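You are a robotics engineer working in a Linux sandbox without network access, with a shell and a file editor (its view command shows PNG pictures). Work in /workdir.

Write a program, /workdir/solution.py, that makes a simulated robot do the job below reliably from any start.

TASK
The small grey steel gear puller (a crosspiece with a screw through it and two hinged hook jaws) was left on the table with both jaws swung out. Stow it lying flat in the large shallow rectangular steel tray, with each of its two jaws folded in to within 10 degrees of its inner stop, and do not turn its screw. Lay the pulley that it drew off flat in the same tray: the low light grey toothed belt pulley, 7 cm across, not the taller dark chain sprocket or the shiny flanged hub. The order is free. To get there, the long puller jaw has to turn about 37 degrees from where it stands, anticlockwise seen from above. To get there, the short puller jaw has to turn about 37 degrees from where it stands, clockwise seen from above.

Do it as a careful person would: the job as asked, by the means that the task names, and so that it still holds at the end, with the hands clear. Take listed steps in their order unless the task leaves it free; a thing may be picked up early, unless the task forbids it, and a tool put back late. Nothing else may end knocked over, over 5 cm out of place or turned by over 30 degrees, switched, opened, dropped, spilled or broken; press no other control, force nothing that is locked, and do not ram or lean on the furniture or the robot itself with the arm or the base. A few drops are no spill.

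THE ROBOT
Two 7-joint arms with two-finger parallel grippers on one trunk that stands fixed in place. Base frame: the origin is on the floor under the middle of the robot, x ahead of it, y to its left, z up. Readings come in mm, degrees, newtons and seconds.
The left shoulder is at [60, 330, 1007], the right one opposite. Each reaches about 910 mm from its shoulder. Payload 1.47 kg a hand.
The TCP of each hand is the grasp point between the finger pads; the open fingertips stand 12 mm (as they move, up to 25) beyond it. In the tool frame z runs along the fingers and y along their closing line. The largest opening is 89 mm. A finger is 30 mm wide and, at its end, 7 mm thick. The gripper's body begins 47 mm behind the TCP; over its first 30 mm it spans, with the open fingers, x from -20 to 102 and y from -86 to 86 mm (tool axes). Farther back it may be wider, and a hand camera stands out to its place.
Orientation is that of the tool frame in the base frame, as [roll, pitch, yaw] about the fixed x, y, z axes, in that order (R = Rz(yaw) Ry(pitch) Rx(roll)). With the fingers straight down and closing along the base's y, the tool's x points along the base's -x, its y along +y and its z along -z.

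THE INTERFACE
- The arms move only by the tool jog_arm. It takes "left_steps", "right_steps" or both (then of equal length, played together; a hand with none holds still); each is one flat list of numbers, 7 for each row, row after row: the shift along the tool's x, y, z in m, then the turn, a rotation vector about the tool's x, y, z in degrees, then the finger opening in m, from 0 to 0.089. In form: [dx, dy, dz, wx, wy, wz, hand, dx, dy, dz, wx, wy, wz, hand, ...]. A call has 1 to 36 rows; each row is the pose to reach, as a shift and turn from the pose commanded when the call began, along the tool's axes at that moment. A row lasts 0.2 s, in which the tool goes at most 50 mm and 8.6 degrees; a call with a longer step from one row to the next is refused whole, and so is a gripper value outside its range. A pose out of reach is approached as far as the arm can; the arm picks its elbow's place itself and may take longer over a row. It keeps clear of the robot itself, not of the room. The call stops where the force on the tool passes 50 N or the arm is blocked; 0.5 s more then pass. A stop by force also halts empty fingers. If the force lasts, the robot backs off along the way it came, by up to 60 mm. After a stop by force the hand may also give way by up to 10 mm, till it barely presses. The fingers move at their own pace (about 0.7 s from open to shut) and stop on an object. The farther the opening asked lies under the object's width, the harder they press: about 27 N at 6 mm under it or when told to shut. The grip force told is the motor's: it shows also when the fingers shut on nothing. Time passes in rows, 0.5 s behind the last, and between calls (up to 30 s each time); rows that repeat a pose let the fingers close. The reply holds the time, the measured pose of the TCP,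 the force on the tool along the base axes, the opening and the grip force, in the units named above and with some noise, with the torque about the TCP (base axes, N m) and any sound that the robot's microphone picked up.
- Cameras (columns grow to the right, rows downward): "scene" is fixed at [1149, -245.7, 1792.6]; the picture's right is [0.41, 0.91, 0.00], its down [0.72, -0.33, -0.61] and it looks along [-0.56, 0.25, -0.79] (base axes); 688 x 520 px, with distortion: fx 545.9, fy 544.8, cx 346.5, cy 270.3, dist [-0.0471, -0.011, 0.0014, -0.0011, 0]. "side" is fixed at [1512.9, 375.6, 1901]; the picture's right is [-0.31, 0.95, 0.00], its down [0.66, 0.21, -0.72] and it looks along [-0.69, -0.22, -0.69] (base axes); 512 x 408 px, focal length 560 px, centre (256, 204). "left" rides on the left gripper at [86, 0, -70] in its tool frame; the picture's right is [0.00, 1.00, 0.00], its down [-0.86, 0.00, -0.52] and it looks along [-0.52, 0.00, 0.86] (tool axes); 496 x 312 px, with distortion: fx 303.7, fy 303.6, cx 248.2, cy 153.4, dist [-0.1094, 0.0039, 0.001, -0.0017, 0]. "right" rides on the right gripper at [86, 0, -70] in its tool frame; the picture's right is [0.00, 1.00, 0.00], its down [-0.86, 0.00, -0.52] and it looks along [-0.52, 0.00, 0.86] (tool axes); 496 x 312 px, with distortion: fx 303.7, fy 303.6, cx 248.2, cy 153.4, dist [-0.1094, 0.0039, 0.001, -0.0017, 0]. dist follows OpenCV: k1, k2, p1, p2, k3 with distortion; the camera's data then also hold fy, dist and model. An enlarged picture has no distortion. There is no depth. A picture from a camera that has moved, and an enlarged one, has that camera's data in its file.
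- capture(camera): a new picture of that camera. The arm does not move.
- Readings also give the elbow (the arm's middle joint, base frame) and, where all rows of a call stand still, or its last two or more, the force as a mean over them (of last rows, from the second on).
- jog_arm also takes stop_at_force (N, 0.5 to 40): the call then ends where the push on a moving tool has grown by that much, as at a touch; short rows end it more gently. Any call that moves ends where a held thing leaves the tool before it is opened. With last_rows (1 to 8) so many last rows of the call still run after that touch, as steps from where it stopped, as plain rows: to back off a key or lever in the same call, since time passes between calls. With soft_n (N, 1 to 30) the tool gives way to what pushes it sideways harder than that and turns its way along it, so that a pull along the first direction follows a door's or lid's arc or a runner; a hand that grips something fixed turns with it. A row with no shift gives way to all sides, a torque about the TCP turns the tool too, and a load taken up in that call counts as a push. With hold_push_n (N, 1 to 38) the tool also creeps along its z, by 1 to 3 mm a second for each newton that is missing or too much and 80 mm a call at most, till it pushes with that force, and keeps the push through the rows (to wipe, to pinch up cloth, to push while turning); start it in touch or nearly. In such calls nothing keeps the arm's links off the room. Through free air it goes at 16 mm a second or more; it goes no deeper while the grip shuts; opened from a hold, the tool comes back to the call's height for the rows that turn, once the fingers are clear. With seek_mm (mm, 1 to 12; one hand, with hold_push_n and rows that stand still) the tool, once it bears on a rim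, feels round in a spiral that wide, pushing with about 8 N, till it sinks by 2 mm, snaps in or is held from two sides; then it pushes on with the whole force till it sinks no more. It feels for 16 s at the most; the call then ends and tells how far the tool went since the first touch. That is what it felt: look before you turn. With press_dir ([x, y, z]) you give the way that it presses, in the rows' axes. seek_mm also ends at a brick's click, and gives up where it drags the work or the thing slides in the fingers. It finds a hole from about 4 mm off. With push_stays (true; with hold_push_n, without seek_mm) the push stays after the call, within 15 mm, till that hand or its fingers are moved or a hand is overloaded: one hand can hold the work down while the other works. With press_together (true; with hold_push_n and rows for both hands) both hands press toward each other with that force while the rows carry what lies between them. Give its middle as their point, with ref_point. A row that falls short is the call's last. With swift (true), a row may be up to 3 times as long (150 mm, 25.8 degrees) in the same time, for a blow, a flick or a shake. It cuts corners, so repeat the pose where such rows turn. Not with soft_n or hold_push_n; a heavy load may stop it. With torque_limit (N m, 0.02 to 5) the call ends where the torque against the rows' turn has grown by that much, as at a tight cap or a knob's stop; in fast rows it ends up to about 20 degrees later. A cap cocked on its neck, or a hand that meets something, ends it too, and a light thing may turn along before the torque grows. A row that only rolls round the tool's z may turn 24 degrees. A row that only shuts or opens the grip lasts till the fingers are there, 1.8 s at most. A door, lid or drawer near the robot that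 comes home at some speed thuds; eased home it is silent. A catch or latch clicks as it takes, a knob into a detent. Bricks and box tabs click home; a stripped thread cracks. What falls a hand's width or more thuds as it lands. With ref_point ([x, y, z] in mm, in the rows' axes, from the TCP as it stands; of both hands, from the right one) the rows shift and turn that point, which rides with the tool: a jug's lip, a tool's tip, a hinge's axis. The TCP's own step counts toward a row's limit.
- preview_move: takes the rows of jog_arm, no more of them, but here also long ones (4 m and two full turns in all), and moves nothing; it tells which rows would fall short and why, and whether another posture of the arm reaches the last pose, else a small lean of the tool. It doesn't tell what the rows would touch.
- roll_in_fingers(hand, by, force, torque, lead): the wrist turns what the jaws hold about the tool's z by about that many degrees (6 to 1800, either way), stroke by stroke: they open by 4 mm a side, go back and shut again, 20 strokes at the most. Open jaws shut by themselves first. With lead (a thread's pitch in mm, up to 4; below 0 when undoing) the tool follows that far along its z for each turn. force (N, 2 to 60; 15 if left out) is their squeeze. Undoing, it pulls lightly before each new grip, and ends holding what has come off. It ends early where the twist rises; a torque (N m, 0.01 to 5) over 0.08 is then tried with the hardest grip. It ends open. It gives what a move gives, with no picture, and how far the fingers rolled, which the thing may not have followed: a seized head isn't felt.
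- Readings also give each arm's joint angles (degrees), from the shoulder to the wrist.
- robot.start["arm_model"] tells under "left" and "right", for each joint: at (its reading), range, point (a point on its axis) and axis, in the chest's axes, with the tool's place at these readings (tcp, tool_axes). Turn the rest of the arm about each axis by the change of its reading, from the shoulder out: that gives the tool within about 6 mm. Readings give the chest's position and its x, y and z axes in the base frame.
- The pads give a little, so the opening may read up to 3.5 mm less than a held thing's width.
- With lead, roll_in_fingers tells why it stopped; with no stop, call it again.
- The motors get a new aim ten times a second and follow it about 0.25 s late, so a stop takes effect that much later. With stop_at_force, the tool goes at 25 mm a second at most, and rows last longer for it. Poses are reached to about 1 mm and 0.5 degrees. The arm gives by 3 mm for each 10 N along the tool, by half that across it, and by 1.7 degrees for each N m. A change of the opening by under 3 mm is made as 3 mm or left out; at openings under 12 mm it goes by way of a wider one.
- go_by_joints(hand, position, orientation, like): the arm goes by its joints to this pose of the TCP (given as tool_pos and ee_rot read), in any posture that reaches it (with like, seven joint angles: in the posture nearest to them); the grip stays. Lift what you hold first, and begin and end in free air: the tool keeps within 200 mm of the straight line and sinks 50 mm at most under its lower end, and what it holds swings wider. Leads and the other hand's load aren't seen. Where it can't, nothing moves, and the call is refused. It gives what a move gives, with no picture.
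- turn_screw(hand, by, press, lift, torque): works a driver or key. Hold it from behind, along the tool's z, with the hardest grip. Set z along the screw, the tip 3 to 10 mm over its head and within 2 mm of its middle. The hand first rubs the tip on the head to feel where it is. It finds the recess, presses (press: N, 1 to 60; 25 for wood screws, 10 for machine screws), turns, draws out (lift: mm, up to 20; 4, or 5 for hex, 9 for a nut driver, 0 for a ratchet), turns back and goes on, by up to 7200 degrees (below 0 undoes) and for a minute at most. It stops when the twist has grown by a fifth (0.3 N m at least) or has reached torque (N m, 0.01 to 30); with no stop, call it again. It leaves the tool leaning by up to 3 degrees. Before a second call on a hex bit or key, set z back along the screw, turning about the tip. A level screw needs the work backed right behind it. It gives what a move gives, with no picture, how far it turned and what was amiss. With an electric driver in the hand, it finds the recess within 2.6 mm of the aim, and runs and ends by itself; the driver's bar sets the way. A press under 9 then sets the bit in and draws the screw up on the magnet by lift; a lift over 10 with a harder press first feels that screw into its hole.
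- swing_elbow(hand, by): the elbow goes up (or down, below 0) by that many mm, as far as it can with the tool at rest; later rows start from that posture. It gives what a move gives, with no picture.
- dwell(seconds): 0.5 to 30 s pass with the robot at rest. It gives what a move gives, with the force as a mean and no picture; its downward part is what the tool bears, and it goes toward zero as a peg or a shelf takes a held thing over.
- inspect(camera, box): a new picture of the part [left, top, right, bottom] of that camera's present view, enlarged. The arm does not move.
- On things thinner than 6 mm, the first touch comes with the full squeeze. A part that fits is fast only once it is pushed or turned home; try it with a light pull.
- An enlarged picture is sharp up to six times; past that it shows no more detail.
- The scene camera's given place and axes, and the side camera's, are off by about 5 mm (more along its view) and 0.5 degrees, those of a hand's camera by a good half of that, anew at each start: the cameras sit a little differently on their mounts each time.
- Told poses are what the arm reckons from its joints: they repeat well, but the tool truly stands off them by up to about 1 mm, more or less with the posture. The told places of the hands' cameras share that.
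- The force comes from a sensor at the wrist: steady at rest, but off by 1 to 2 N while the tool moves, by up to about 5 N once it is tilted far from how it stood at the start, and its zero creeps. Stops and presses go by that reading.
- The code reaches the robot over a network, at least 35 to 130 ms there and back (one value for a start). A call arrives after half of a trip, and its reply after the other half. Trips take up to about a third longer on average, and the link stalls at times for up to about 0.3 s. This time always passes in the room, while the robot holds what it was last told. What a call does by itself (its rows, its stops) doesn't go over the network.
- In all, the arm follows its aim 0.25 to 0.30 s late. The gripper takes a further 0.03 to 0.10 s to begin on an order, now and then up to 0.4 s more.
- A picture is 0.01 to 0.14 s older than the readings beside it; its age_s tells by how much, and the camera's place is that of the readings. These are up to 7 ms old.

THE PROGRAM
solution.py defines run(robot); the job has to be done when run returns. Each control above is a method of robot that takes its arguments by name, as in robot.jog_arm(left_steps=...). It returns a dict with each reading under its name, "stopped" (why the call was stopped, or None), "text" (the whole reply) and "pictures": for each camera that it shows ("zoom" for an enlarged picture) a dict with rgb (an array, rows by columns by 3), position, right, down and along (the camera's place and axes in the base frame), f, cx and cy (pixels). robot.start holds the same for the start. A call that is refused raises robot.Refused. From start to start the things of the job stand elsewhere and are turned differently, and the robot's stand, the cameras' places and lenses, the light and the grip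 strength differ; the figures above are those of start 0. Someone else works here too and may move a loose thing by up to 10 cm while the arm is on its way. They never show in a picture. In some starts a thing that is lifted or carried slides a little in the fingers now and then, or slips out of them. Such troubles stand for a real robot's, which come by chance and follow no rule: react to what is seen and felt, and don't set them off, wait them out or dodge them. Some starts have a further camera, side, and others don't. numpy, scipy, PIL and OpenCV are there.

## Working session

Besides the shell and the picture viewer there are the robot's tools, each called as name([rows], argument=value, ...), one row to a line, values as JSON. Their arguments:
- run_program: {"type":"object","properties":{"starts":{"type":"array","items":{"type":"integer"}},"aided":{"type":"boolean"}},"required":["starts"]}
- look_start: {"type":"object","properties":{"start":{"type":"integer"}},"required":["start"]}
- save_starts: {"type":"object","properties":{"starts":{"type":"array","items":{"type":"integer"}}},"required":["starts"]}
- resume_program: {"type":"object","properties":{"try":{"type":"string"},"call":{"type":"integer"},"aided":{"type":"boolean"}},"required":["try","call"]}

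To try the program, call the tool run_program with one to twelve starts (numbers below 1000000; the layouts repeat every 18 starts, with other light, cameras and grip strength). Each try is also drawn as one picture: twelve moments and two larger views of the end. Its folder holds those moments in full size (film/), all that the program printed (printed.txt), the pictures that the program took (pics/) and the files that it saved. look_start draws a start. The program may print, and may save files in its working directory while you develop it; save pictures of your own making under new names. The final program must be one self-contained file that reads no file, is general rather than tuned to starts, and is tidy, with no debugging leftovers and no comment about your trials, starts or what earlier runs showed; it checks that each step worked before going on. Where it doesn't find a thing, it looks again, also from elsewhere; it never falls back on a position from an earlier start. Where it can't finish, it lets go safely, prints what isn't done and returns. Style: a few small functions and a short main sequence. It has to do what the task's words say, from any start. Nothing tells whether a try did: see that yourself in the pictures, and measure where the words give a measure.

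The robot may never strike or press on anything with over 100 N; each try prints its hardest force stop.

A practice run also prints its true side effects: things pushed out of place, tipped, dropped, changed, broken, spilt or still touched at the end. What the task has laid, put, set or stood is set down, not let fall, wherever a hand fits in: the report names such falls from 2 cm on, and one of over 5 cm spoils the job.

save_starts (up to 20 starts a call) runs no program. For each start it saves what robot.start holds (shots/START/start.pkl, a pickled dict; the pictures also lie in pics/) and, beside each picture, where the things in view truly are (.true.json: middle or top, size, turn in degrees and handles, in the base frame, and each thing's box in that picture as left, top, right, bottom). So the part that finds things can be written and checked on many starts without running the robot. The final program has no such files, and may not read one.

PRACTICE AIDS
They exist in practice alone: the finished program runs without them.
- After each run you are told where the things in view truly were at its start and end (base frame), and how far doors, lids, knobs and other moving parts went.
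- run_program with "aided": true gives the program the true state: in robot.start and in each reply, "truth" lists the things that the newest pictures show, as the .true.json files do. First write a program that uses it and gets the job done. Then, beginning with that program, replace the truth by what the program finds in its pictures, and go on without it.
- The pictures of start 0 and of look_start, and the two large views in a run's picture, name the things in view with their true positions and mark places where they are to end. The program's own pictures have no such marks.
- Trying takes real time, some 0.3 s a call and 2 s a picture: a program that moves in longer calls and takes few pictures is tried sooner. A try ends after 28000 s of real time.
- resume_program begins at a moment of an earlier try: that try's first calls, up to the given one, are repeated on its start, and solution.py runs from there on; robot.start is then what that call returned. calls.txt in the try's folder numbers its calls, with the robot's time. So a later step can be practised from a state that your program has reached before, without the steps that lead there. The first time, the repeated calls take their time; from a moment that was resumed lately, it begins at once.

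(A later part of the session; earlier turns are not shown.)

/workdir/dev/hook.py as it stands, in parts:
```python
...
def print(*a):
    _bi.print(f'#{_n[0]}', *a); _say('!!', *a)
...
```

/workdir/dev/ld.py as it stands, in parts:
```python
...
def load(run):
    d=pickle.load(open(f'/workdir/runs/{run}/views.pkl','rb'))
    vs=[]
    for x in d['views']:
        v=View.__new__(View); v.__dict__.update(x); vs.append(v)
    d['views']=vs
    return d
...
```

View /workdir/runs/018_start1008/film.png

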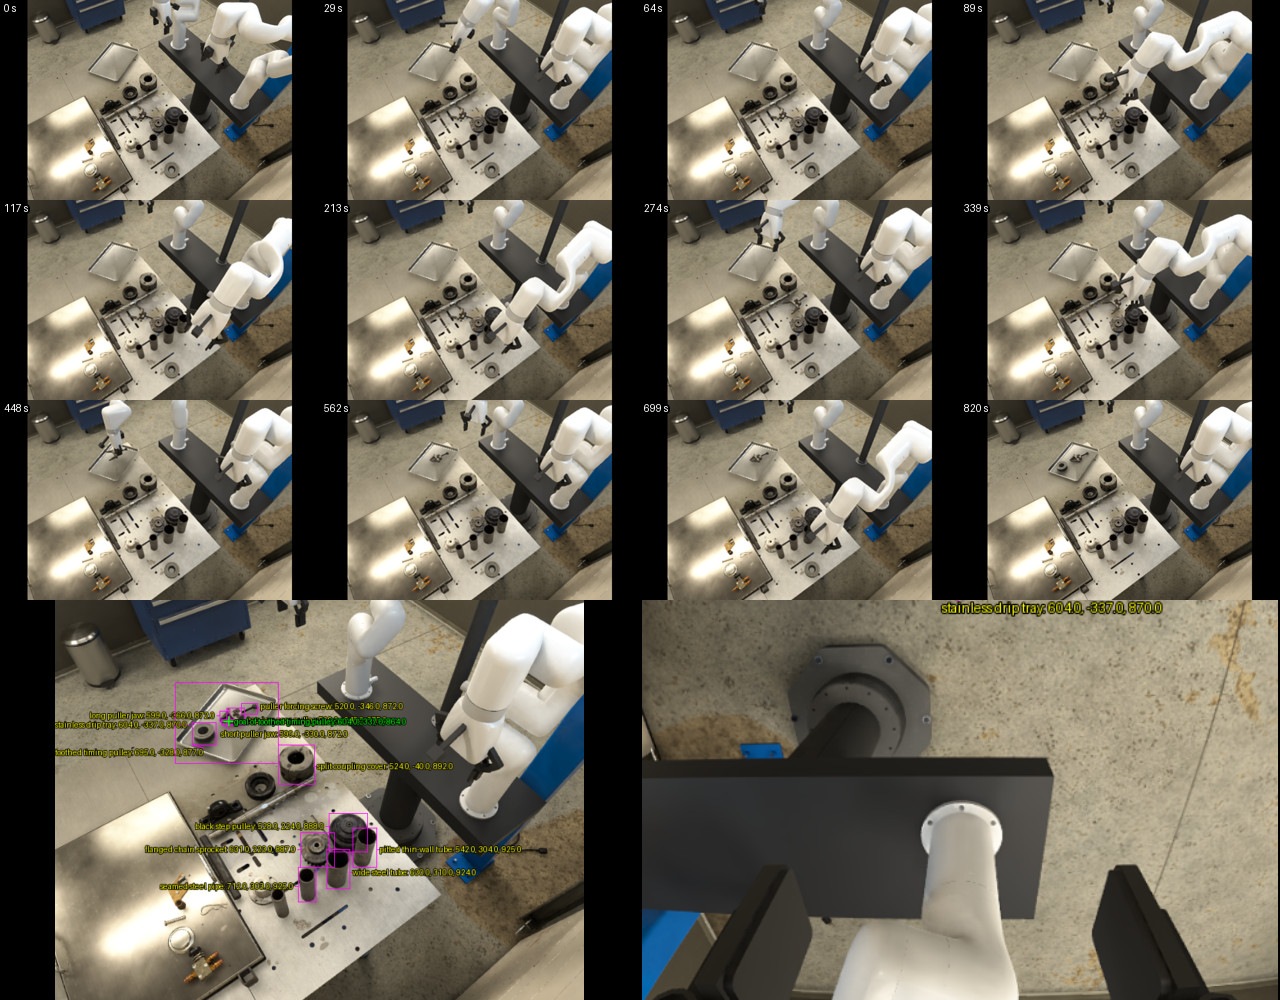

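```bash
cd /workdir; ls runs/018_start1008/film; grep -n -iE 'left the tool|thud|stopped' runs/018_start1008/calls.txt | head; head -5 runs/018_start1008/calls.txt
```

```text
00_0s.png
01_29s.png
02_64s.png
03_89s.png
04_117s.png
05_213s.png
06_274s.png
07_339s.png
08_448s.png
09_562s.png
10_699s.png
11_820s.png
1 1.0 s jog_arm
2 2.1 s swing_elbow
3 8.7 s jog_arm
4 9.6 s swing_elbow
5 15.7 s jog_arm
```

run_program(starts=[1020,1021,1022,1023,1024,1025,540012,540013,540014,540015,540016,540017])

```text
start 1020: the program ran to its end; ended at 434 s after 205 calls; force stops 0; side effects: none; picture: runs/019_start1020/film.png
truly, at the start (base frame, mm): two-jaw gear puller middle [667.0, 66.0, 871.0], turned -56.0 degrees; drip tray top [778.0, -400.0, 864.0], turned -2.0 degrees; long puller jaw middle [655.0, 19.0, 868.0], turned to 35.0 degrees (shut -4.0, open 45.0); short puller jaw middle [711.0, 53.0, 868.0], turned to 35.0 degrees (shut -4.0, open 45.0); toothed timing pulley middle [713.0, 178.0, 873.0], turned 0.0 degrees; split coupling cover middle [524.0, -90.0, 892.0], turned 0.0 degrees; pitted thin-wall tube middle [542.0, 254.0, 925.0], turned 0.0 degrees; black step pulley middle [528.0, 174.0, 888.0], turned 0.0 degrees; dark v-belt sheave middle [648.0, -96.0, 872.0], turned 0.0 degrees; wide steel tube middle [630.0, 260.0, 924.0], turned 0.0 degrees; polished stepped shaft middle [673.0, -28.0, 873.0], turned 0.0 degrees; flanged chain sprocket middle [631.0, 173.0, 887.0], turned 0.0 degrees; puller forcing screw middle [639.0, 107.0, 868.0], turned to 1440.0 degrees (shut 0.0, open 6912.0); bearing inner ring middle [787.0, -79.0, 892.0], turned to 0.0 degrees (shut 0.0, open 360.0); black pillow block bearing middle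 [787.0, -77.0, 893.0], turned 0.0 degrees; seamed steel pipe middle [712.0, 253.0, 925.0], turned 0.0 degrees
truly, at the end (base frame, mm): two-jaw gear puller middle [760.0, -368.0, 875.0], turned -99.0 degrees; drip tray top [778.0, -400.0, 864.0], turned -2.0 degrees; long puller jaw middle [734.0, -393.0, 872.0], turned to -4.0 degrees (shut -4.0, open 45.0); short puller jaw middle [769.0, -399.0, 872.0], turned to -4.0 degrees (shut -4.0, open 45.0); toothed timing pulley middle [734.0, -486.0, 877.0], turned 114.0 degrees; pitted thin-wall tube middle [542.0, 254.0, 925.0], turned 0.0 degrees; black step pulley middle [528.0, 174.0, 888.0], turned 0.0 degrees; wide steel tube middle [630.0, 260.0, 924.0], turned 0.0 degrees; split coupling cover middle [524.0, -90.0, 892.0], turned 0.0 degrees; flanged chain sprocket middle [631.0, 173.0, 887.0], turned 0.0 degrees; seamed steel pipe middle [712.0, 253.0, 925.0], turned 0.0 degrees
truly, parts that move: long puller jaw turns from -4 (shut) to 45 (open) degrees: 35 at the start, -4 to 35 on the way, -4 at the end; short puller jaw turns from -4 (shut) to 45 (open) degrees: 35 at the start, -4 to 35 on the way, -4 at the end; puller forcing screw turns from 0 (shut) to 6912 (open) degrees: 1440 at the start, 1440 to 1440 on the way, 1440 at the end; bearing inner ring turns from 0 (shut) to 360 (open) degrees: 0 at the start, 0 to 0 on the way, 0 at the end; black valve button slides from 0 (shut) to 4 (open) mm: -0 at the start, -0 to -0 on the way, -0 at the end

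start 1021: the program ran to its end; ended at 1114 s after 683 calls; force stops 0; side effects: none; picture: runs/019_start1021/film.png
truly, at the start (base frame, mm): two-jaw gear puller middle [582.0, 115.0, 871.0], turned -84.0 degrees; drip tray top [574.0, -320.0, 864.0], turned -57.0 degrees; long puller jaw middle [550.0, 79.0, 868.0], turned to 35.0 degrees (shut -4.0, open 45.0); short puller jaw middle [615.0, 82.0, 868.0], turned to 35.0 degrees (shut -4.0, open 45.0); toothed timing pulley middle [690.0, 116.0, 873.0], turned -90.0 degrees; pitted thin-wall tube middle [542.0, 304.0, 925.0], turned 0.0 degrees; split coupling cover middle [524.0, -40.0, 892.0], turned 0.0 degrees; black step pulley middle [528.0, 224.0, 888.0], turned 0.0 degrees; puller forcing screw middle [577.0, 163.0, 870.0], turned to 1440.0 degrees (shut 0.0, open 6912.0); wide steel tube middle [630.0, 310.0, 924.0], turned 0.0 degrees; flanged chain sprocket middle [631.0, 223.0, 887.0], turned 0.0 degrees; stainless drip tray middle [574.0, -320.0, 870.0], turned -57.0 degrees; dark v-belt sheave middle [648.0, -46.0, 872.0], turned 0.0 degrees
truly, at the end (base frame, mm): two-jaw gear puller middle [557.0, -327.0, 875.0], turned -143.0 degrees; drip tray top [574.0, -320.0, 864.0], turned -57.0 degrees; long puller jaw middle [520.0, -328.0, 872.0], turned to -3.9 degrees (shut -4.0, open 45.0); short puller jaw middle [542.0, -357.0, 872.0], turned to -4.0 degrees (shut -4.0, open 45.0); toothed timing pulley middle [662.0, -322.0, 877.0], turned 137.0 degrees; pitted thin-wall tube middle [542.0, 304.0, 925.0], turned 0.0 degrees; black step pulley middle [528.0, 225.0, 888.0], turned 0.0 degrees; wide steel tube middle [630.0, 310.0, 924.0], turned 0.0 degrees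; stainless drip tray middle [574.0, -320.0, 870.0], turned -57.0 degrees; puller forcing screw middle [596.0, -298.0, 872.0], turned to 1446.7 degrees (shut 0.0, open 6912.0); flanged chain sprocket middle [631.0, 224.0, 887.0], turned 0.0 degrees; split coupling cover middle [524.0, -40.0, 892.0], turned 0.0 degrees; seamed steel pipe middle [712.0, 303.0, 925.0], turned 0.0 degrees
truly, parts that move: long puller jaw turns from -4 (shut) to 45 (open) degrees: 35 at the start, -4 to 45 on the way, -3.9 at the end; short puller jaw turns from -4 (shut) to 45 (open) degrees: 35 at the start, -4 to 44.3 on the way, -4 at the end; puller forcing screw turns from 0 (shut) to 6912 (open) degrees: 1440 at the start, 1440 to 1446.7 on the way, 1446.7 at the end; bearing inner ring turns from 0 (shut) to 360 (open) degrees: 0 at the start, 0 to 0 on the way, 0 at the end; black valve button slides from 0 (shut) to 4 (open) mm: -0 at the start, -0 to -0 on the way, -0 at the end; puller screw point slides from 0 (shut) to 24 (open) mm: 5 at the start, 5 to 5 on the way, 5 at the end
Setback: the puller slipped out of the fingers
Setback: the puller slipped out of the fingers
Setback: the puller slipped out of the fingers
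Setback: the pulley is no longer where it was

start 1022: the program ran to its end; ended at 500 s after 235 calls; force stops 0; side effects: none; picture: runs/019_start1022/film.png
truly, at the start (base frame, mm): two-jaw gear puller middle [686.0, 169.0, 871.0], turned -85.0 degrees; drip tray top [607.0, -273.0, 864.0], turned -101.0 degrees; long puller jaw middle [653.0, 134.0, 868.0], turned to 35.0 degrees (shut -4.0, open 45.0); short puller jaw middle [719.0, 135.0, 868.0], turned to 35.0 degrees (shut -4.0, open 45.0); toothed timing pulley middle [713.0, 278.0, 873.0], turned 0.0 degrees; split coupling cover middle [524.0, 10.0, 892.0], turned 0.0 degrees; black step pulley middle [528.0, 274.0, 888.0], turned 0.0 degrees; pitted thin-wall tube middle [542.0, 354.0, 925.0], turned 0.0 degrees; stainless drip tray middle [607.0, -273.0, 870.0], turned -101.0 degrees; dark v-belt sheave middle [648.0, 4.0, 872.0], turned 0.0 degrees; wide steel tube middle [630.0, 360.0, 924.0], turned 0.0 degrees; flanged chain sprocket middle [631.0, 273.0, 887.0], turned 0.0 degrees; polished stepped shaft middle [673.0, 72.0, 873.0], turned 0.0 degrees; puller forcing screw middle [682.0, 217.0, 868.0], turned to 1440.0 degrees (shut 0.0, open 6912.0)
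truly, at the end (base frame, mm): two-jaw gear puller middle [571.0, -274.0, 875.0], turned 13.0 degrees; drip tray top [607.0, -273.0, 864.0], turned -101.0 degrees; long puller jaw middle [604.0, -289.0, 872.0], turned to -4.0 degrees (shut -4.0, open 45.0); short puller jaw middle [597.0, -254.0, 872.0], turned to -4.0 degrees (shut -4.0, open 45.0); toothed timing pulley middle [694.0, -258.0, 877.0], turned 49.0 degrees; pitted thin-wall tube middle [542.0, 354.0, 925.0], turned 0.0 degrees; black step pulley middle [528.0, 274.0, 888.0], turned 0.0 degrees; puller forcing screw middle [523.0, -285.0, 872.0], turned to 1440.0 degrees (shut 0.0, open 6912.0); wide steel tube middle [630.0, 360.0, 924.0], turned 0.0 degrees; stainless drip tray middle [607.0, -273.0, 870.0], turned -101.0 degrees; flanged chain sprocket middle [631.0, 273.0, 887.0], turned 0.0 degrees; seamed steel pipe middle [712.0, 353.0, 925.0], turned 0.0 degrees
truly, parts that move: long puller jaw turns from -4 (shut) to 45 (open) degrees: 35 at the start, -4 to 35.1 on the way, -4 at the end; short puller jaw turns from -4 (shut) to 45 (open) degrees: 35 at the start, -4 to 35 on the way, -4 at the end; puller forcing screw turns from 0 (shut) to 6912 (open) degrees: 1440 at the start, 1440 to 1440 on the way, 1440 at the end; bearing inner ring turns from 0 (shut) to 360 (open) degrees: 0 at the start, 0 to 0 on the way, 0 at the end; black valve button slides from 0 (shut) to 4 (open) mm: -0 at the start, -0 to -0 on the way, -0 at the end; puller screw point slides from 0 (shut) to 24 (open) mm: 5 at the start, 5 to 5 on the way, 5 at the end

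start 1023: the program ran to its end; ended at 971 s after 577 calls; force stops 0; side effects: none; picture: runs/019_start1023/film.png
truly, at the start (base frame, mm): two-jaw gear puller middle [479.0, 193.0, 871.0], turned -19.0 degrees; drip tray top [552.0, -223.0, 864.0], turned 88.0 degrees; long puller jaw middle [497.0, 149.0, 868.0], turned to 33.1 degrees (shut -4.0, open 45.0); short puller jaw middle [523.0, 209.0, 868.0], turned to 35.0 degrees (shut -4.0, open 45.0); toothed timing pulley middle [705.0, 205.0, 873.0], turned 35.0 degrees; split coupling cover middle [524.0, 60.0, 892.0], turned 0.0 degrees; puller forcing screw middle [432.0, 209.0, 868.0], turned to 1440.0 degrees (shut 0.0, open 6912.0); pitted thin-wall tube middle [542.0, 404.0, 925.0], turned 0.0 degrees; stainless drip tray middle [552.0, -223.0, 870.0], turned 88.0 degrees; black step pulley middle [528.0, 324.0, 888.0], turned 0.0 degrees; dark v-belt sheave middle [648.0, 54.0, 872.0], turned 0.0 degrees; wide steel tube middle [630.0, 410.0, 924.0], turned 0.0 degrees; flanged chain sprocket middle [631.0, 323.0, 887.0], turned 0.0 degrees; polished stepped shaft middle [673.0, 122.0, 873.0], turned 0.0 degrees; seamed steel pipe middle [712.0, 403.0, 925.0], turned 0.0 degrees
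truly, at the end (base frame, mm): two-jaw gear puller middle [528.0, -219.0, 875.0], turned -171.0 degrees; drip tray top [552.0, -224.0, 864.0], turned 88.0 degrees; long puller jaw middle [496.0, -203.0, 872.0], turned to -4.0 degrees (shut -4.0, open 45.0); short puller jaw middle [501.0, -239.0, 872.0], turned to -4.0 degrees (shut -4.0, open 45.0); toothed timing pulley middle [630.0, -266.0, 877.0], turned 95.0 degrees; pitted thin-wall tube middle [542.0, 404.0, 925.0], turned 0.0 degrees; black step pulley middle [528.0, 324.0, 888.0], turned 0.0 degrees; stainless drip tray middle [552.0, -224.0, 870.0], turned 88.0 degrees; wide steel tube middle [630.0, 410.0, 924.0], turned 0.0 degrees; puller forcing screw middle [577.0, -211.0, 872.0], turned to 1442.7 degrees (shut 0.0, open 6912.0); flanged chain sprocket middle [631.0, 323.0, 887.0], turned 0.0 degrees; split coupling cover middle [524.0, 60.0, 892.0], turned 0.0 degrees; seamed steel pipe middle [712.0, 403.0, 925.0], turned 0.0 degrees
truly, parts that move: long puller jaw turns from -4 (shut) to 45 (open) degrees: 33.1 at the start, -4 to 43.5 on the way, -4 at the end; short puller jaw turns from -4 (shut) to 45 (open) degrees: 35 at the start, -4 to 35.2 on the way, -4 at the end; puller forcing screw turns from 0 (shut) to 6912 (open) degrees: 1440 at the start, 1440 to 1442.7 on the way, 1442.7 at the end; bearing inner ring turns from 0 (shut) to 360 (open) degrees: 0 at the start, 0 to 0 on the way, 0 at the end; black valve button slides from 0 (shut) to 4 (open) mm: -0 at the start, -0 to -0 on the way, -0 at the end; puller screw point slides from 0 (shut) to 24 (open) mm: 5 at the start, 5 to 5 on the way, 5 at the end
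Setback: the puller slipped out of the fingers
Setback: the puller slipped out of the fingers
Setback: the pulley is no longer where it was

start 1024: the program ran to its end; ended at 635 s after 336 calls; force stops 0; side effects: none; picture: runs/019_start1024/film.png
truly, at the start (base frame, mm): two-jaw gear puller middle [717.0, 168.0, 871.0], turned -40.0 degrees; drip tray top [560.0, -269.0, 864.0], turned -78.0 degrees; long puller jaw middle [718.0, 119.0, 868.0], turned to 35.0 degrees (shut -4.0, open 45.0); short puller jaw middle [764.0, 167.0, 868.0], turned to 35.0 degrees (shut -4.0, open 45.0); toothed timing pulley middle [583.0, 460.0, 873.0], turned -160.0 degrees; pitted thin-wall tube middle [542.0, 354.0, 925.0], turned 0.0 degrees; split coupling cover middle [524.0, 10.0, 892.0], turned 0.0 degrees; black step pulley middle [528.0, 274.0, 888.0], turned 0.0 degrees; wide steel tube middle [630.0, 360.0, 924.0], turned 0.0 degrees; flanged chain sprocket middle [631.0, 273.0, 887.0], turned 0.0 degrees; stainless drip tray middle [560.0, -269.0, 870.0], turned -78.0 degrees; dark v-belt sheave middle [648.0, 4.0, 872.0], turned 0.0 degrees; seamed steel pipe middle [712.0, 353.0, 925.0], turned 0.0 degrees; polished stepped shaft middle [673.0, 72.0, 873.0], turned 0.0 degrees; puller forcing screw middle [680.0, 199.0, 868.0], turned to 1440.0 degrees (shut 0.0, open 6912.0)
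truly, at the end (base frame, mm): two-jaw gear puller middle [535.0, -272.0, 875.0], turned 11.0 degrees; drip tray top [560.0, -269.0, 864.0], turned -78.0 degrees; long puller jaw middle [568.0, -289.0, 872.0], turned to -3.8 degrees (shut -4.0, open 45.0); short puller jaw middle [562.0, -253.0, 872.0], turned to -4.0 degrees (shut -4.0, open 45.0); toothed timing pulley middle [649.0, -250.0, 877.0], turned -15.0 degrees; pitted thin-wall tube middle [542.0, 354.0, 925.0], turned 0.0 degrees; puller forcing screw middle [487.0, -282.0, 872.0], turned to 1440.0 degrees (shut 0.0, open 6912.0); black step pulley middle [528.0, 274.0, 888.0], turned 0.0 degrees; stainless drip tray middle [560.0, -269.0, 870.0], turned -78.0 degrees; wide steel tube middle [630.0, 360.0, 924.0], turned 0.0 degrees; flanged chain sprocket middle [631.0, 273.0, 887.0], turned 0.0 degrees; seamed steel pipe middle [712.0, 353.0, 925.0], turned 0.0 degrees
truly, parts that move: long puller jaw turns from -4 (shut) to 45 (open) degrees: 35 at the start, -4 to 35 on the way, -3.8 at the end; short puller jaw turns from -4 (shut) to 45 (open) degrees: 35 at the start, -4 to 35 on the way, -4 at the end; puller forcing screw turns from 0 (shut) to 6912 (open) degrees: 1440 at the start, 1440 to 1440 on the way, 1440 at the end; bearing inner ring turns from 0 (shut) to 360 (open) degrees: 0 at the start, 0 to 0 on the way, 0 at the end; black valve button slides from 0 (shut) to 4 (open) mm: -0 at the start, -0 to -0 on the way, -0 at the end; puller screw point slides from 0 (shut) to 24 (open) mm: 5 at the start, 5 to 5 on the way, 5 at the end
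Setback: the pulley is no longer where it was

start 1025: the program ran to its end; ended at 821 s after 456 calls; force stops 0; side effects: none; picture: runs/019_start1025/film.png
truly, at the start (base frame, mm): two-jaw gear puller middle [765.0, 122.0, 871.0], turned -92.0 degrees; drip tray top [556.0, -348.0, 864.0], turned -79.0 degrees; long puller jaw middle [727.0, 91.0, 868.0], turned to 35.0 degrees (shut -4.0, open 45.0); short puller jaw middle [793.0, 85.0, 868.0], turned to 35.0 degrees (shut -4.0, open 45.0); toothed timing pulley middle [816.0, 399.0, 873.0], turned -155.0 degrees; pitted thin-wall tube middle [542.0, 304.0, 925.0], turned 0.0 degrees; black step pulley middle [528.0, 224.0, 888.0], turned 0.0 degrees; wide steel tube middle [630.0, 310.0, 924.0], turned 0.0 degrees; flanged chain sprocket middle [631.0, 223.0, 887.0], turned 0.0 degrees; split coupling cover middle [524.0, -40.0, 892.0], turned 0.0 degrees; seamed steel pipe middle [712.0, 303.0, 925.0], turned 0.0 degrees; polished stepped shaft middle [673.0, 22.0, 873.0], turned 0.0 degrees; dark v-belt sheave middle [648.0, -46.0, 872.0], turned 0.0 degrees; stainless drip tray middle [556.0, -348.0, 870.0], turned -79.0 degrees; narrow rusty pipe middle [788.0, 305.0, 925.0], turned 0.0 degrees; puller forcing screw middle [766.0, 171.0, 868.0], turned to 1440.0 degrees (shut 0.0, open 6912.0)
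truly, at the end (base frame, mm): two-jaw gear puller middle [525.0, -341.0, 875.0], turned -16.0 degrees; drip tray top [556.0, -348.0, 864.0], turned -79.0 degrees; long puller jaw middle [547.0, -370.0, 872.0], turned to -4.0 degrees (shut -4.0, open 45.0); short puller jaw middle [559.0, -335.0, 872.0], turned to -1.4 degrees (shut -4.0, open 45.0); toothed timing pulley middle [642.0, -371.0, 877.0], turned 170.0 degrees; pitted thin-wall tube middle [542.0, 304.0, 925.0], turned 0.0 degrees; puller forcing screw middle [478.0, -328.0, 872.0], turned to 1443.5 degrees (shut 0.0, open 6912.0); black step pulley middle [528.0, 224.0, 888.0], turned 0.0 degrees; stainless drip tray middle [556.0, -348.0, 870.0], turned -79.0 degrees; wide steel tube middle [630.0, 310.0, 924.0], turned 0.0 degrees; flanged chain sprocket middle [631.0, 224.0, 887.0], turned 0.0 degrees; split coupling cover middle [524.0, -40.0, 892.0], turned 0.0 degrees; seamed steel pipe middle [712.0, 303.0, 925.0], turned 0.0 degrees
truly, parts that move: long puller jaw turns from -4 (shut) to 45 (open) degrees: 35 at the start, -4 to 35 on the way, -4 at the end; short puller jaw turns from -4 (shut) to 45 (open) degrees: 35 at the start, -1.4 to 41.7 on the way, -1.4 at the end; puller forcing screw turns from 0 (shut) to 6912 (open) degrees: 1440 at the start, 1440 to 1443.6 on the way, 1443.5 at the end; bearing inner ring turns from 0 (shut) to 360 (open) degrees: 0 at the start, 0 to 0 on the way, 0 at the end; black valve button slides from 0 (shut) to 4 (open) mm: -0 at the start, -0 to -0 on the way, -0 at the end; puller screw point slides from 0 (shut) to 24 (open) mm: 5 at the start, 5 to 5 on the way, 5 at the end
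Setback: the puller slipped out of the fingers
Setback: the pulley slipped out of the fingers

start 540012: the program ran to its end; ended at 1041 s after 590 calls; force stops 0; side effects: none; picture: runs/019_start540012/film.png
truly, at the start (base frame, mm): two-jaw gear puller middle [667.0, 66.0, 871.0], turned -56.0 degrees; drip tray top [778.0, -400.0, 864.0], turned -2.0 degrees; long puller jaw middle [655.0, 19.0, 868.0], turned to 35.0 degrees (shut -4.0, open 45.0); short puller jaw middle [711.0, 53.0, 868.0], turned to 35.0 degrees (shut -4.0, open 45.0); toothed timing pulley middle [713.0, 178.0, 873.0], turned 0.0 degrees; split coupling cover middle [524.0, -90.0, 892.0], turned 0.0 degrees; pitted thin-wall tube middle [542.0, 254.0, 925.0], turned 0.0 degrees; black step pulley middle [528.0, 174.0, 888.0], turned 0.0 degrees; wide steel tube middle [630.0, 260.0, 924.0], turned 0.0 degrees; flanged chain sprocket middle [631.0, 173.0, 887.0], turned 0.0 degrees; puller forcing screw middle [639.0, 107.0, 868.0], turned to 1440.0 degrees (shut 0.0, open 6912.0); dark v-belt sheave middle [648.0, -96.0, 872.0], turned 0.0 degrees; polished stepped shaft middle [673.0, -28.0, 873.0], turned 0.0 degrees; seamed steel pipe middle [712.0, 253.0, 925.0], turned 0.0 degrees
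truly, at the end (base frame, mm): two-jaw gear puller middle [775.0, -340.0, 875.0], turned -178.0 degrees; drip tray top [778.0, -400.0, 864.0], turned -2.0 degrees; long puller jaw middle [744.0, -320.0, 872.0], turned to -4.0 degrees (shut -4.0, open 45.0); short puller jaw middle [745.0, -356.0, 872.0], turned to -4.0 degrees (shut -4.0, open 45.0); toothed timing pulley middle [755.0, -459.0, 877.0], turned 98.0 degrees; pitted thin-wall tube middle [542.0, 254.0, 925.0], turned 0.0 degrees; black step pulley middle [528.0, 174.0, 888.0], turned 0.0 degrees; wide steel tube middle [630.0, 260.0, 924.0], turned 0.0 degrees; split coupling cover middle [524.0, -90.0, 892.0], turned 0.0 degrees; flanged chain sprocket middle [631.0, 173.0, 887.0], turned 0.0 degrees; seamed steel pipe middle [712.0, 253.0, 925.0], turned 0.0 degrees
truly, parts that move: long puller jaw turns from -4 (shut) to 45 (open) degrees: 35 at the start, -4 to 41.5 on the way, -4 at the end; short puller jaw turns from -4 (shut) to 45 (open) degrees: 35 at the start, -4 to 44.9 on the way, -4 at the end; puller forcing screw turns from 0 (shut) to 6912 (open) degrees: 1440 at the start, 1436.9 to 1440 on the way, 1438.2 at the end; bearing inner ring turns from 0 (shut) to 360 (open) degrees: 0 at the start, 0 to 0 on the way, 0 at the end; black valve button slides from 0 (shut) to 4 (open) mm: -0 at the start, -0 to -0 on the way, -0 at the end; puller screw point slides from 0 (shut) to 24 (open) mm: 5 at the start, 5 to 5 on the way, 5 at the end
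Setback: the puller slipped out of the fingers
Setback: there is no clear way to the tray
Setback: the puller slipped out of the fingers

start 540013: the program ran to its end; ended at 615 s after 331 calls; force stops 0; side effects: none; picture: runs/019_start540013/film.png
truly, at the start (base frame, mm): two-jaw gear puller middle [582.0, 115.0, 871.0], turned -84.0 degrees; drip tray top [574.0, -320.0, 864.0], turned -57.0 degrees; long puller jaw middle [550.0, 79.0, 868.0], turned to 35.0 degrees (shut -4.0, open 45.0); short puller jaw middle [615.0, 82.0, 868.0], turned to 35.0 degrees (shut -4.0, open 45.0); toothed timing pulley middle [690.0, 116.0, 873.0], turned -90.0 degrees; split coupling cover middle [524.0, -40.0, 892.0], turned 0.0 degrees; black step pulley middle [528.0, 224.0, 888.0], turned 0.0 degrees; pitted thin-wall tube middle [542.0, 304.0, 925.0], turned 0.0 degrees; puller forcing screw middle [577.0, 163.0, 870.0], turned to 1440.0 degrees (shut 0.0, open 6912.0); wide steel tube middle [630.0, 310.0, 924.0], turned 0.0 degrees; flanged chain sprocket middle [631.0, 223.0, 887.0], turned 0.0 degrees; stainless drip tray middle [574.0, -320.0, 870.0], turned -57.0 degrees; dark v-belt sheave middle [648.0, -46.0, 872.0], turned 0.0 degrees; polished stepped shaft middle [673.0, 22.0, 873.0], turned 0.0 degrees
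truly, at the end (base frame, mm): two-jaw gear puller middle [537.0, -329.0, 875.0], turned 6.0 degrees; drip tray top [574.0, -320.0, 864.0], turned -57.0 degrees; long puller jaw middle [568.0, -348.0, 872.0], turned to -4.0 degrees (shut -4.0, open 45.0); short puller jaw middle [565.0, -312.0, 872.0], turned to -4.0 degrees (shut -4.0, open 45.0); toothed timing pulley middle [659.0, -299.0, 877.0], turned -134.0 degrees; pitted thin-wall tube middle [542.0, 304.0, 925.0], turned 0.0 degrees; puller forcing screw middle [488.0, -335.0, 872.0], turned to 1439.9 degrees (shut 0.0, open 6912.0); black step pulley middle [528.0, 225.0, 888.0], turned 0.0 degrees; wide steel tube middle [630.0, 310.0, 924.0], turned 0.0 degrees; stainless drip tray middle [574.0, -320.0, 870.0], turned -57.0 degrees; flanged chain sprocket middle [631.0, 223.0, 887.0], turned 0.0 degrees; split coupling cover middle [524.0, -40.0, 892.0], turned 0.0 degrees; seamed steel pipe middle [712.0, 303.0, 925.0], turned 0.0 degrees
truly, parts that move: long puller jaw turns from -4 (shut) to 45 (open) degrees: 35 at the start, -4 to 38.7 on the way, -4 at the end; short puller jaw turns from -4 (shut) to 45 (open) degrees: 35 at the start, -4 to 38.1 on the way, -4 at the end; puller forcing screw turns from 0 (shut) to 6912 (open) degrees: 1440 at the start, 1439.9 to 1440 on the way, 1439.9 at the end; bearing inner ring turns from 0 (shut) to 360 (open) degrees: 0 at the start, 0 to 0 on the way, 0 at the end; black valve button slides from 0 (shut) to 4 (open) mm: -0 at the start, -0 to -0 on the way, -0 at the end; puller screw point slides from 0 (shut) to 24 (open) mm: 5 at the start, 5 to 5 on the way, 5 at the end
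Setback: the puller slipped out of the fingers

start 540014: the program ran to its end; ended at 858 s after 485 calls; force stops 0; side effects: none; picture: runs/019_start540014/film.png
truly, at the start (base frame, mm): two-jaw gear puller middle [686.0, 169.0, 871.0], turned -85.0 degrees; drip tray top [607.0, -273.0, 864.0], turned -101.0 degrees; long puller jaw middle [653.0, 134.0, 868.0], turned to 35.0 degrees (shut -4.0, open 45.0); short puller jaw middle [719.0, 135.0, 868.0], turned to 35.0 degrees (shut -4.0, open 45.0); toothed timing pulley middle [713.0, 278.0, 873.0], turned 0.0 degrees; black step pulley middle [528.0, 274.0, 888.0], turned 0.0 degrees; pitted thin-wall tube middle [542.0, 354.0, 925.0], turned 0.0 degrees; split coupling cover middle [524.0, 10.0, 892.0], turned 0.0 degrees; wide steel tube middle [630.0, 360.0, 924.0], turned 0.0 degrees; flanged chain sprocket middle [631.0, 273.0, 887.0], turned 0.0 degrees; puller forcing screw middle [682.0, 217.0, 868.0], turned to 1440.0 degrees (shut 0.0, open 6912.0); dark v-belt sheave middle [648.0, 4.0, 872.0], turned 0.0 degrees; seamed steel pipe middle [712.0, 353.0, 925.0], turned 0.0 degrees; stainless drip tray middle [607.0, -273.0, 870.0], turned -101.0 degrees; polished stepped shaft middle [673.0, 72.0, 873.0], turned 0.0 degrees; narrow rusty pipe middle [788.0, 355.0, 925.0], turned 0.0 degrees
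truly, at the end (base frame, mm): two-jaw gear puller middle [575.0, -276.0, 875.0], turned 11.0 degrees; drip tray top [607.0, -273.0, 864.0], turned -101.0 degrees; long puller jaw middle [608.0, -292.0, 872.0], turned to -4.0 degrees (shut -4.0, open 45.0); short puller jaw middle [602.0, -256.0, 872.0], turned to -4.0 degrees (shut -4.0, open 45.0); toothed timing pulley middle [691.0, -259.0, 877.0], turned -148.0 degrees; pitted thin-wall tube middle [542.0, 354.0, 925.0], turned 0.0 degrees; black step pulley middle [528.0, 274.0, 888.0], turned 0.0 degrees; puller forcing screw middle [527.0, -286.0, 872.0], turned to 1440.0 degrees (shut 0.0, open 6912.0); wide steel tube middle [630.0, 360.0, 924.0], turned 0.0 degrees; stainless drip tray middle [607.0, -273.0, 870.0], turned -101.0 degrees; flanged chain sprocket middle [631.0, 273.0, 887.0], turned 0.0 degrees; seamed steel pipe middle [712.0, 353.0, 925.0], turned 0.0 degrees
truly, parts that move: long puller jaw turns from -4 (shut) to 45 (open) degrees: 35 at the start, -4 to 35 on the way, -4 at the end; short puller jaw turns from -4 (shut) to 45 (open) degrees: 35 at the start, -4 to 35 on the way, -4 at the end; puller forcing screw turns from 0 (shut) to 6912 (open) degrees: 1440 at the start, 1440 to 1440 on the way, 1440 at the end; bearing inner ring turns from 0 (shut) to 360 (open) degrees: 0 at the start, 0 to 0 on the way, 0 at the end; black valve button slides from 0 (shut) to 4 (open) mm: -0 at the start, -0 to -0 on the way, -0 at the end; puller screw point slides from 0 (shut) to 24 (open) mm: 5 at the start, 5 to 5 on the way, 5 at the end
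Setback: the puller is no longer where it was
Setback: the pulley is no longer where it was

start 540015: the program ran to its end; ended at 377 s after 187 calls; force stops 0; side effects: none; picture: runs/019_start540015/film.png
truly, at the start (base frame, mm): two-jaw gear puller middle [479.0, 193.0, 871.0], turned -19.0 degrees; drip tray top [552.0, -223.0, 864.0], turned 88.0 degrees; long puller jaw middle [497.0, 149.0, 868.0], turned to 33.1 degrees (shut -4.0, open 45.0); short puller jaw middle [523.0, 209.0, 868.0], turned to 35.0 degrees (shut -4.0, open 45.0); toothed timing pulley middle [705.0, 205.0, 873.0], turned 35.0 degrees; puller forcing screw middle [432.0, 209.0, 868.0], turned to 1440.0 degrees (shut 0.0, open 6912.0); black step pulley middle [528.0, 324.0, 888.0], turned 0.0 degrees; pitted thin-wall tube middle [542.0, 404.0, 925.0], turned 0.0 degrees; split coupling cover middle [524.0, 60.0, 892.0], turned 0.0 degrees; flanged chain sprocket middle [631.0, 323.0, 887.0], turned 0.0 degrees; wide steel tube middle [630.0, 410.0, 924.0], turned 0.0 degrees; polished stepped shaft middle [673.0, 122.0, 873.0], turned 0.0 degrees; seamed steel pipe middle [712.0, 403.0, 925.0], turned 0.0 degrees; dark v-belt sheave middle [648.0, 54.0, 872.0], turned 0.0 degrees; stainless drip tray middle [552.0, -223.0, 870.0], turned 88.0 degrees
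truly, at the end (base frame, mm): two-jaw gear puller middle [532.0, -221.0, 875.0], turned 12.0 degrees; drip tray top [552.0, -223.0, 864.0], turned 88.0 degrees; long puller jaw middle [565.0, -236.0, 872.0], turned to -4.0 degrees (shut -4.0, open 45.0); short puller jaw middle [558.0, -200.0, 872.0], turned to -4.0 degrees (shut -4.0, open 45.0); toothed timing pulley middle [643.0, -207.0, 877.0], turned -8.0 degrees; pitted thin-wall tube middle [542.0, 404.0, 925.0], turned 0.0 degrees; black step pulley middle [528.0, 324.0, 888.0], turned 0.0 degrees; puller forcing screw middle [484.0, -232.0, 872.0], turned to 1440.0 degrees (shut 0.0, open 6912.0); stainless drip tray middle [552.0, -223.0, 870.0], turned 88.0 degrees; wide steel tube middle [630.0, 410.0, 924.0], turned 0.0 degrees; flanged chain sprocket middle [631.0, 323.0, 887.0], turned 0.0 degrees; split coupling cover middle [524.0, 60.0, 892.0], turned 0.0 degrees; seamed steel pipe middle [712.0, 403.0, 925.0], turned 0.0 degrees
truly, parts that move: long puller jaw turns from -4 (shut) to 45 (open) degrees: 33.1 at the start, -4 to 33.1 on the way, -4 at the end; short puller jaw turns from -4 (shut) to 45 (open) degrees: 35 at the start, -4 to 35 on the way, -4 at the end; puller forcing screw turns from 0 (shut) to 6912 (open) degrees: 1440 at the start, 1440 to 1440 on the way, 1440 at the end; bearing inner ring turns from 0 (shut) to 360 (open) degrees: 0 at the start, 0 to 0 on the way, 0 at the end; black valve button slides from 0 (shut) to 4 (open) mm: -0 at the start, -0 to -0 on the way, -0 at the end; puller screw point slides from 0 (shut) to 24 (open) mm: 5 at the start, 5 to 5 on the way, 5 at the end

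start 540016: the program ran to its end; ended at 796 s after 459 calls; force stops 0; side effects: none; picture: runs/019_start540016/film.png
truly, at the start (base frame, mm): two-jaw gear puller middle [717.0, 168.0, 871.0], turned -40.0 degrees; drip tray top [560.0, -269.0, 864.0], turned -78.0 degrees; long puller jaw middle [718.0, 119.0, 868.0], turned to 35.0 degrees (shut -4.0, open 45.0); short puller jaw middle [764.0, 167.0, 868.0], turned to 35.0 degrees (shut -4.0, open 45.0); toothed timing pulley middle [583.0, 460.0, 873.0], turned -160.0 degrees; black step pulley middle [528.0, 274.0, 888.0], turned 0.0 degrees; pitted thin-wall tube middle [542.0, 354.0, 925.0], turned 0.0 degrees; wide steel tube middle [630.0, 360.0, 924.0], turned 0.0 degrees; split coupling cover middle [524.0, 10.0, 892.0], turned 0.0 degrees; flanged chain sprocket middle [631.0, 273.0, 887.0], turned 0.0 degrees; puller forcing screw middle [680.0, 199.0, 868.0], turned to 1440.0 degrees (shut 0.0, open 6912.0); stainless drip tray middle [560.0, -269.0, 870.0], turned -78.0 degrees; seamed steel pipe middle [712.0, 353.0, 925.0], turned 0.0 degrees; polished stepped shaft middle [673.0, 72.0, 873.0], turned 0.0 degrees; dark v-belt sheave middle [648.0, 4.0, 872.0], turned 0.0 degrees; narrow rusty pipe middle [788.0, 355.0, 925.0], turned 0.0 degrees
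truly, at the end (base frame, mm): two-jaw gear puller middle [529.0, -262.0, 875.0], turned -8.0 degrees; drip tray top [560.0, -269.0, 864.0], turned -78.0 degrees; long puller jaw middle [555.0, -287.0, 872.0], turned to -4.0 degrees (shut -4.0, open 45.0); short puller jaw middle [561.0, -251.0, 872.0], turned to -1.9 degrees (shut -4.0, open 45.0); toothed timing pulley middle [646.0, -290.0, 877.0], turned -49.0 degrees; pitted thin-wall tube middle [542.0, 354.0, 925.0], turned 0.0 degrees; puller forcing screw middle [480.0, -255.0, 872.0], turned to 1440.4 degrees (shut 0.0, open 6912.0); black step pulley middle [528.0, 274.0, 888.0], turned 0.0 degrees; stainless drip tray middle [560.0, -269.0, 870.0], turned -78.0 degrees; wide steel tube middle [630.0, 360.0, 924.0], turned 0.0 degrees; flanged chain sprocket middle [631.0, 273.0, 887.0], turned 0.0 degrees; seamed steel pipe middle [712.0, 353.0, 925.0], turned 0.0 degrees
truly, parts that move: long puller jaw turns from -4 (shut) to 45 (open) degrees: 35 at the start, -4 to 35.2 on the way, -4 at the end; short puller jaw turns from -4 (shut) to 45 (open) degrees: 35 at the start, -1.9 to 37.6 on the way, -1.9 at the end; puller forcing screw turns from 0 (shut) to 6912 (open) degrees: 1440 at the start, 1440 to 1440.4 on the way, 1440.4 at the end; bearing inner ring turns from 0 (shut) to 360 (open) degrees: 0 at the start, 0 to 0 on the way, 0 at the end; black valve button slides from 0 (shut) to 4 (open) mm: -0 at the start, -0 to -0 on the way, -0 at the end; puller screw point slides from 0 (shut) to 24 (open) mm: 5 at the start, 5 to 5 on the way, 5 at the end
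Setback: the puller slipped out of the fingers
Setback: the pulley slipped out of the fingers

start 540017: the program ran to its end; ended at 639 s after 359 calls; force stops 0; side effects: none; picture: runs/019_start540017/film.png
truly, at the start (base frame, mm): two-jaw gear puller middle [765.0, 122.0, 871.0], turned -92.0 degrees; drip tray top [556.0, -348.0, 864.0], turned -79.0 degrees; long puller jaw middle [727.0, 91.0, 868.0], turned to 35.0 degrees (shut -4.0, open 45.0); short puller jaw middle [793.0, 85.0, 868.0], turned to 35.0 degrees (shut -4.0, open 45.0); toothed timing pulley middle [816.0, 399.0, 873.0], turned -155.0 degrees; black step pulley middle [528.0, 224.0, 888.0], turned 0.0 degrees; pitted thin-wall tube middle [542.0, 304.0, 925.0], turned 0.0 degrees; split coupling cover middle [524.0, -40.0, 892.0], turned 0.0 degrees; wide steel tube middle [630.0, 310.0, 924.0], turned 0.0 degrees; flanged chain sprocket middle [631.0, 223.0, 887.0], turned 0.0 degrees; stainless drip tray middle [556.0, -348.0, 870.0], turned -79.0 degrees; dark v-belt sheave middle [648.0, -46.0, 872.0], turned 0.0 degrees; seamed steel pipe middle [712.0, 303.0, 925.0], turned 0.0 degrees; polished stepped shaft middle [673.0, 22.0, 873.0], turned 0.0 degrees
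truly, at the end (base frame, mm): two-jaw gear puller middle [516.0, -343.0, 875.0], turned -18.0 degrees; drip tray top [556.0, -348.0, 864.0], turned -79.0 degrees; long puller jaw middle [537.0, -373.0, 872.0], turned to -3.7 degrees (shut -4.0, open 45.0); short puller jaw middle [549.0, -338.0, 872.0], turned to -4.0 degrees (shut -4.0, open 45.0); toothed timing pulley middle [641.0, -362.0, 877.0], turned 87.0 degrees; pitted thin-wall tube middle [542.0, 304.0, 925.0], turned 0.0 degrees; puller forcing screw middle [469.0, -327.0, 872.0], turned to 1439.7 degrees (shut 0.0, open 6912.0); black step pulley middle [528.0, 224.0, 888.0], turned 0.0 degrees; stainless drip tray middle [556.0, -348.0, 870.0], turned -79.0 degrees; wide steel tube middle [630.0, 310.0, 924.0], turned 0.0 degrees; flanged chain sprocket middle [631.0, 223.0, 887.0], turned 0.0 degrees; split coupling cover middle [524.0, -40.0, 892.0], turned 0.0 degrees; seamed steel pipe middle [712.0, 303.0, 925.0], turned 0.0 degrees
truly, parts that move: long puller jaw turns from -4 (shut) to 45 (open) degrees: 35 at the start, -4 to 44.2 on the way, -3.7 at the end; short puller jaw turns from -4 (shut) to 45 (open) degrees: 35 at the start, -4 to 41.7 on the way, -4 at the end; bearing inner ring turns from 0 (shut) to 360 (open) degrees: 0 at the start, 0 to 0 on the way, 0 at the end; puller forcing screw turns from 0 (shut) to 6912 (open) degrees: 1440 at the start, 1439.6 to 1440 on the way, 1439.7 at the end; black valve button slides from 0 (shut) to 4 (open) mm: -0 at the start, -0 to -0 on the way, -0 at the end; puller screw point slides from 0 (shut) to 24 (open) mm: 5 at the start, 5 to 5 on the way, 5 at the end
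Setback: the puller slipped out of the fingers
```

```bash
cd /workdir
cat dev/raw.py; cat runs/019_start540012/pics/$(ls runs/019_start540012/pics | sed -n 9p); echo; python3 - <<'EOF'
import json,glob
for s in (540012,):
    o=[]
    for f in sorted(glob.glob(f'/workdir/runs/019_start{s}/pics/*.json')):
        d=json.load(open(f)); p=d['position']
        if p[2]<1200: o.append(f"{f.split('/')[-1][:5]}({p[0]:.0f},{p[1]:.0f},{p[2]:.0f})")
    print(s,' '.join(o))
EOF
```

```text
# raw (unerased) height map of the first survey, cached
from ld import *
import os
def raw(run):
    f=f'/workdir/runs/{run}/raw.npy'
    if not os.path.exists(f):
        V=load(run)['views']; n=next(k for k,v in enumerate(V) if v.height<350)-2; V=V[:n]
        p=next(truth(v,'puller') for v in V)[0]; H=HeightMap()
        for a in V:
            for b in V:
                if a.side==b.side and 80<abs(a.place-b.place)<170 and abs(a.place-p)<520: H.add(a,b)
        np.save(f,H.heights().astype(np.uint8))
    return np.load(f).astype(np.float32)
RUNS=['013_start4','013_start11','011_start10','013_start9','010_start13','011_start15','010_start7','011_start14','011_start5','013_start1','013_start16','013_start3']
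def crop(h,p,t=None,half=90,label=''):
    (r,),(c,)=map_cells(np.array([p])); n=half//2; a=h[r-n:r+n,c-n:c+n].T[::-1,::-1]
    im=cv2.resize(cv2.applyColorMap((a/40*255).clip(0,255).astype(np.uint8),cv2.COLORMAP_TURBO),None,fx=4,fy=4,interpolation=0)
    o=MAP_CORNER+2*complex(c+n-.5,r+n-.5)
    for q in (t if t is not None else []): cv2.circle(im,(int((o-q).imag*2),int((o-q).real*2)),0,(255,255,255),-1)
    cv2.putText(im,label,(3,14),0,0.5,(255,255,255),1); return im
if __name__=='__main__':
    ims=[]
    for run in RUNS:
        h=raw(run); v=load(run)['views'][22]; p,y,_,_=truth(v,'puller'); t=Puller()
        pts=p+np.concatenate([t.outline[:,0],t.jaw_outline(0,35)[:,0],t.jaw_outline(1,35)[:,0]])*turn(y)
        T=v.truth; sh=T['polished stepped shaft']; pts=np.append(pts,complex(*sh['centre'][:2])+(np.arange(-80,80,2)+13.5j)*turn(sh['yaw']))
        for n in ('flanged chain sprocket','black step pulley'): pts=np.append(pts,complex(*T[n]['centre'][:2])+T[n]['size'][0]/2*turn(np.arange(0,360,2)))
        ims.append(crop(h,p,pts,label=run))
    grid(ims,4,'a.png')
{"position": [484.1, -124.3, 1240.9], "right": [0.4419, -0.897, -0.002], "down": [-0.8852, -0.4366, 0.1611], "along": [-0.1454, -0.0694, -0.987], "f": 303.7, "cx": 248.2, "cy": 153.4, "fy": 303.6, "dist": [-0.1094, 0.0039, 0.001, -0.0017, 0], "model": "radial", "age_s": 0.031}
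540012 000_l(278,148,1180) 000_r(280,-138,1178) 108_l(627,33,1160) 110_l(665,115,1160) 113_l(682,139,1160) 115_l(703,227,1160) 121_r(601,141,1049) 124_r(605,144,990) 126_r(607,144,959) 223_l(622,-21,1160) 225_l(665,59,1159) 228_l(682,138,1160) 230_l(703,225,1160) 234_l(634,122,1028) 236_l(634,123,968) 238_l(634,123,938) 252_l(497,25,1160) 254_l(542,103,1160) 260_r(582,116,1055) 262_r(582,116,995) 264_r(581,116,965) 270_r(802,-516,1002) 278_r(725,-501,1161) 280_r(745,-411,1160) 384_l(629,5,1160) 387_l(669,86,1160) 391_l(689,27,1160) 394_l(609,64,1160) 400_r(727,-500,1161) 402_r(744,-413,1161) 408_l(737,11,1054) 410_l(740,10,989) 412_l(739,2,959) 425_l(497,25,1160) 428_l(541,103,1159) 434_r(621,66,1063) 436_r(621,65,1003) 438_r(620,66,973) 537_l(509,24,1160) 539_l(552,103,1160) 544_r(728,-500,1161) 546_r(744,-413,1161) 550_r(611,68,1076) 552_r(611,69,1016) 554_r(611,69,986) 560_r(836,-343,1042) 567_r(750,-385,1161) 570_r(751,-294,1161) 574_r(837,-337,1042) 576_r(840,-338,978) 578_r(839,-338,948) 586_r(751,-384,1161) 589_r(753,-295,1161) 593_r(801,-343,1038) 595_r(802,-343,979) 597_r(801,-343,949) 610_r(752,-382,1161) 613_r(753,-292,1161) 625_r(754,-385,1161) 628_r(756,-295,1161) 631_r(727,-501,1161) 633_r(745,-412,1161)
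```

```bash
cd /workdir; python3 - <<'EOF'
import cv2,glob,numpy as np
ims=[]
for n in ('110','225','387','391','408','428'):
    f=glob.glob(f'runs/019_start540012/pics/{n}_*.png')[0]; im=cv2.imread(f); cv2.putText(im,n,(3,14),0,0.5,(0,255,255),1); ims.append(im)
cv2.imwrite('v/a.png',np.vstack([np.hstack(ims[:3]),np.hstack(ims[3:])]))
EOF
```

```text
(no output)
```

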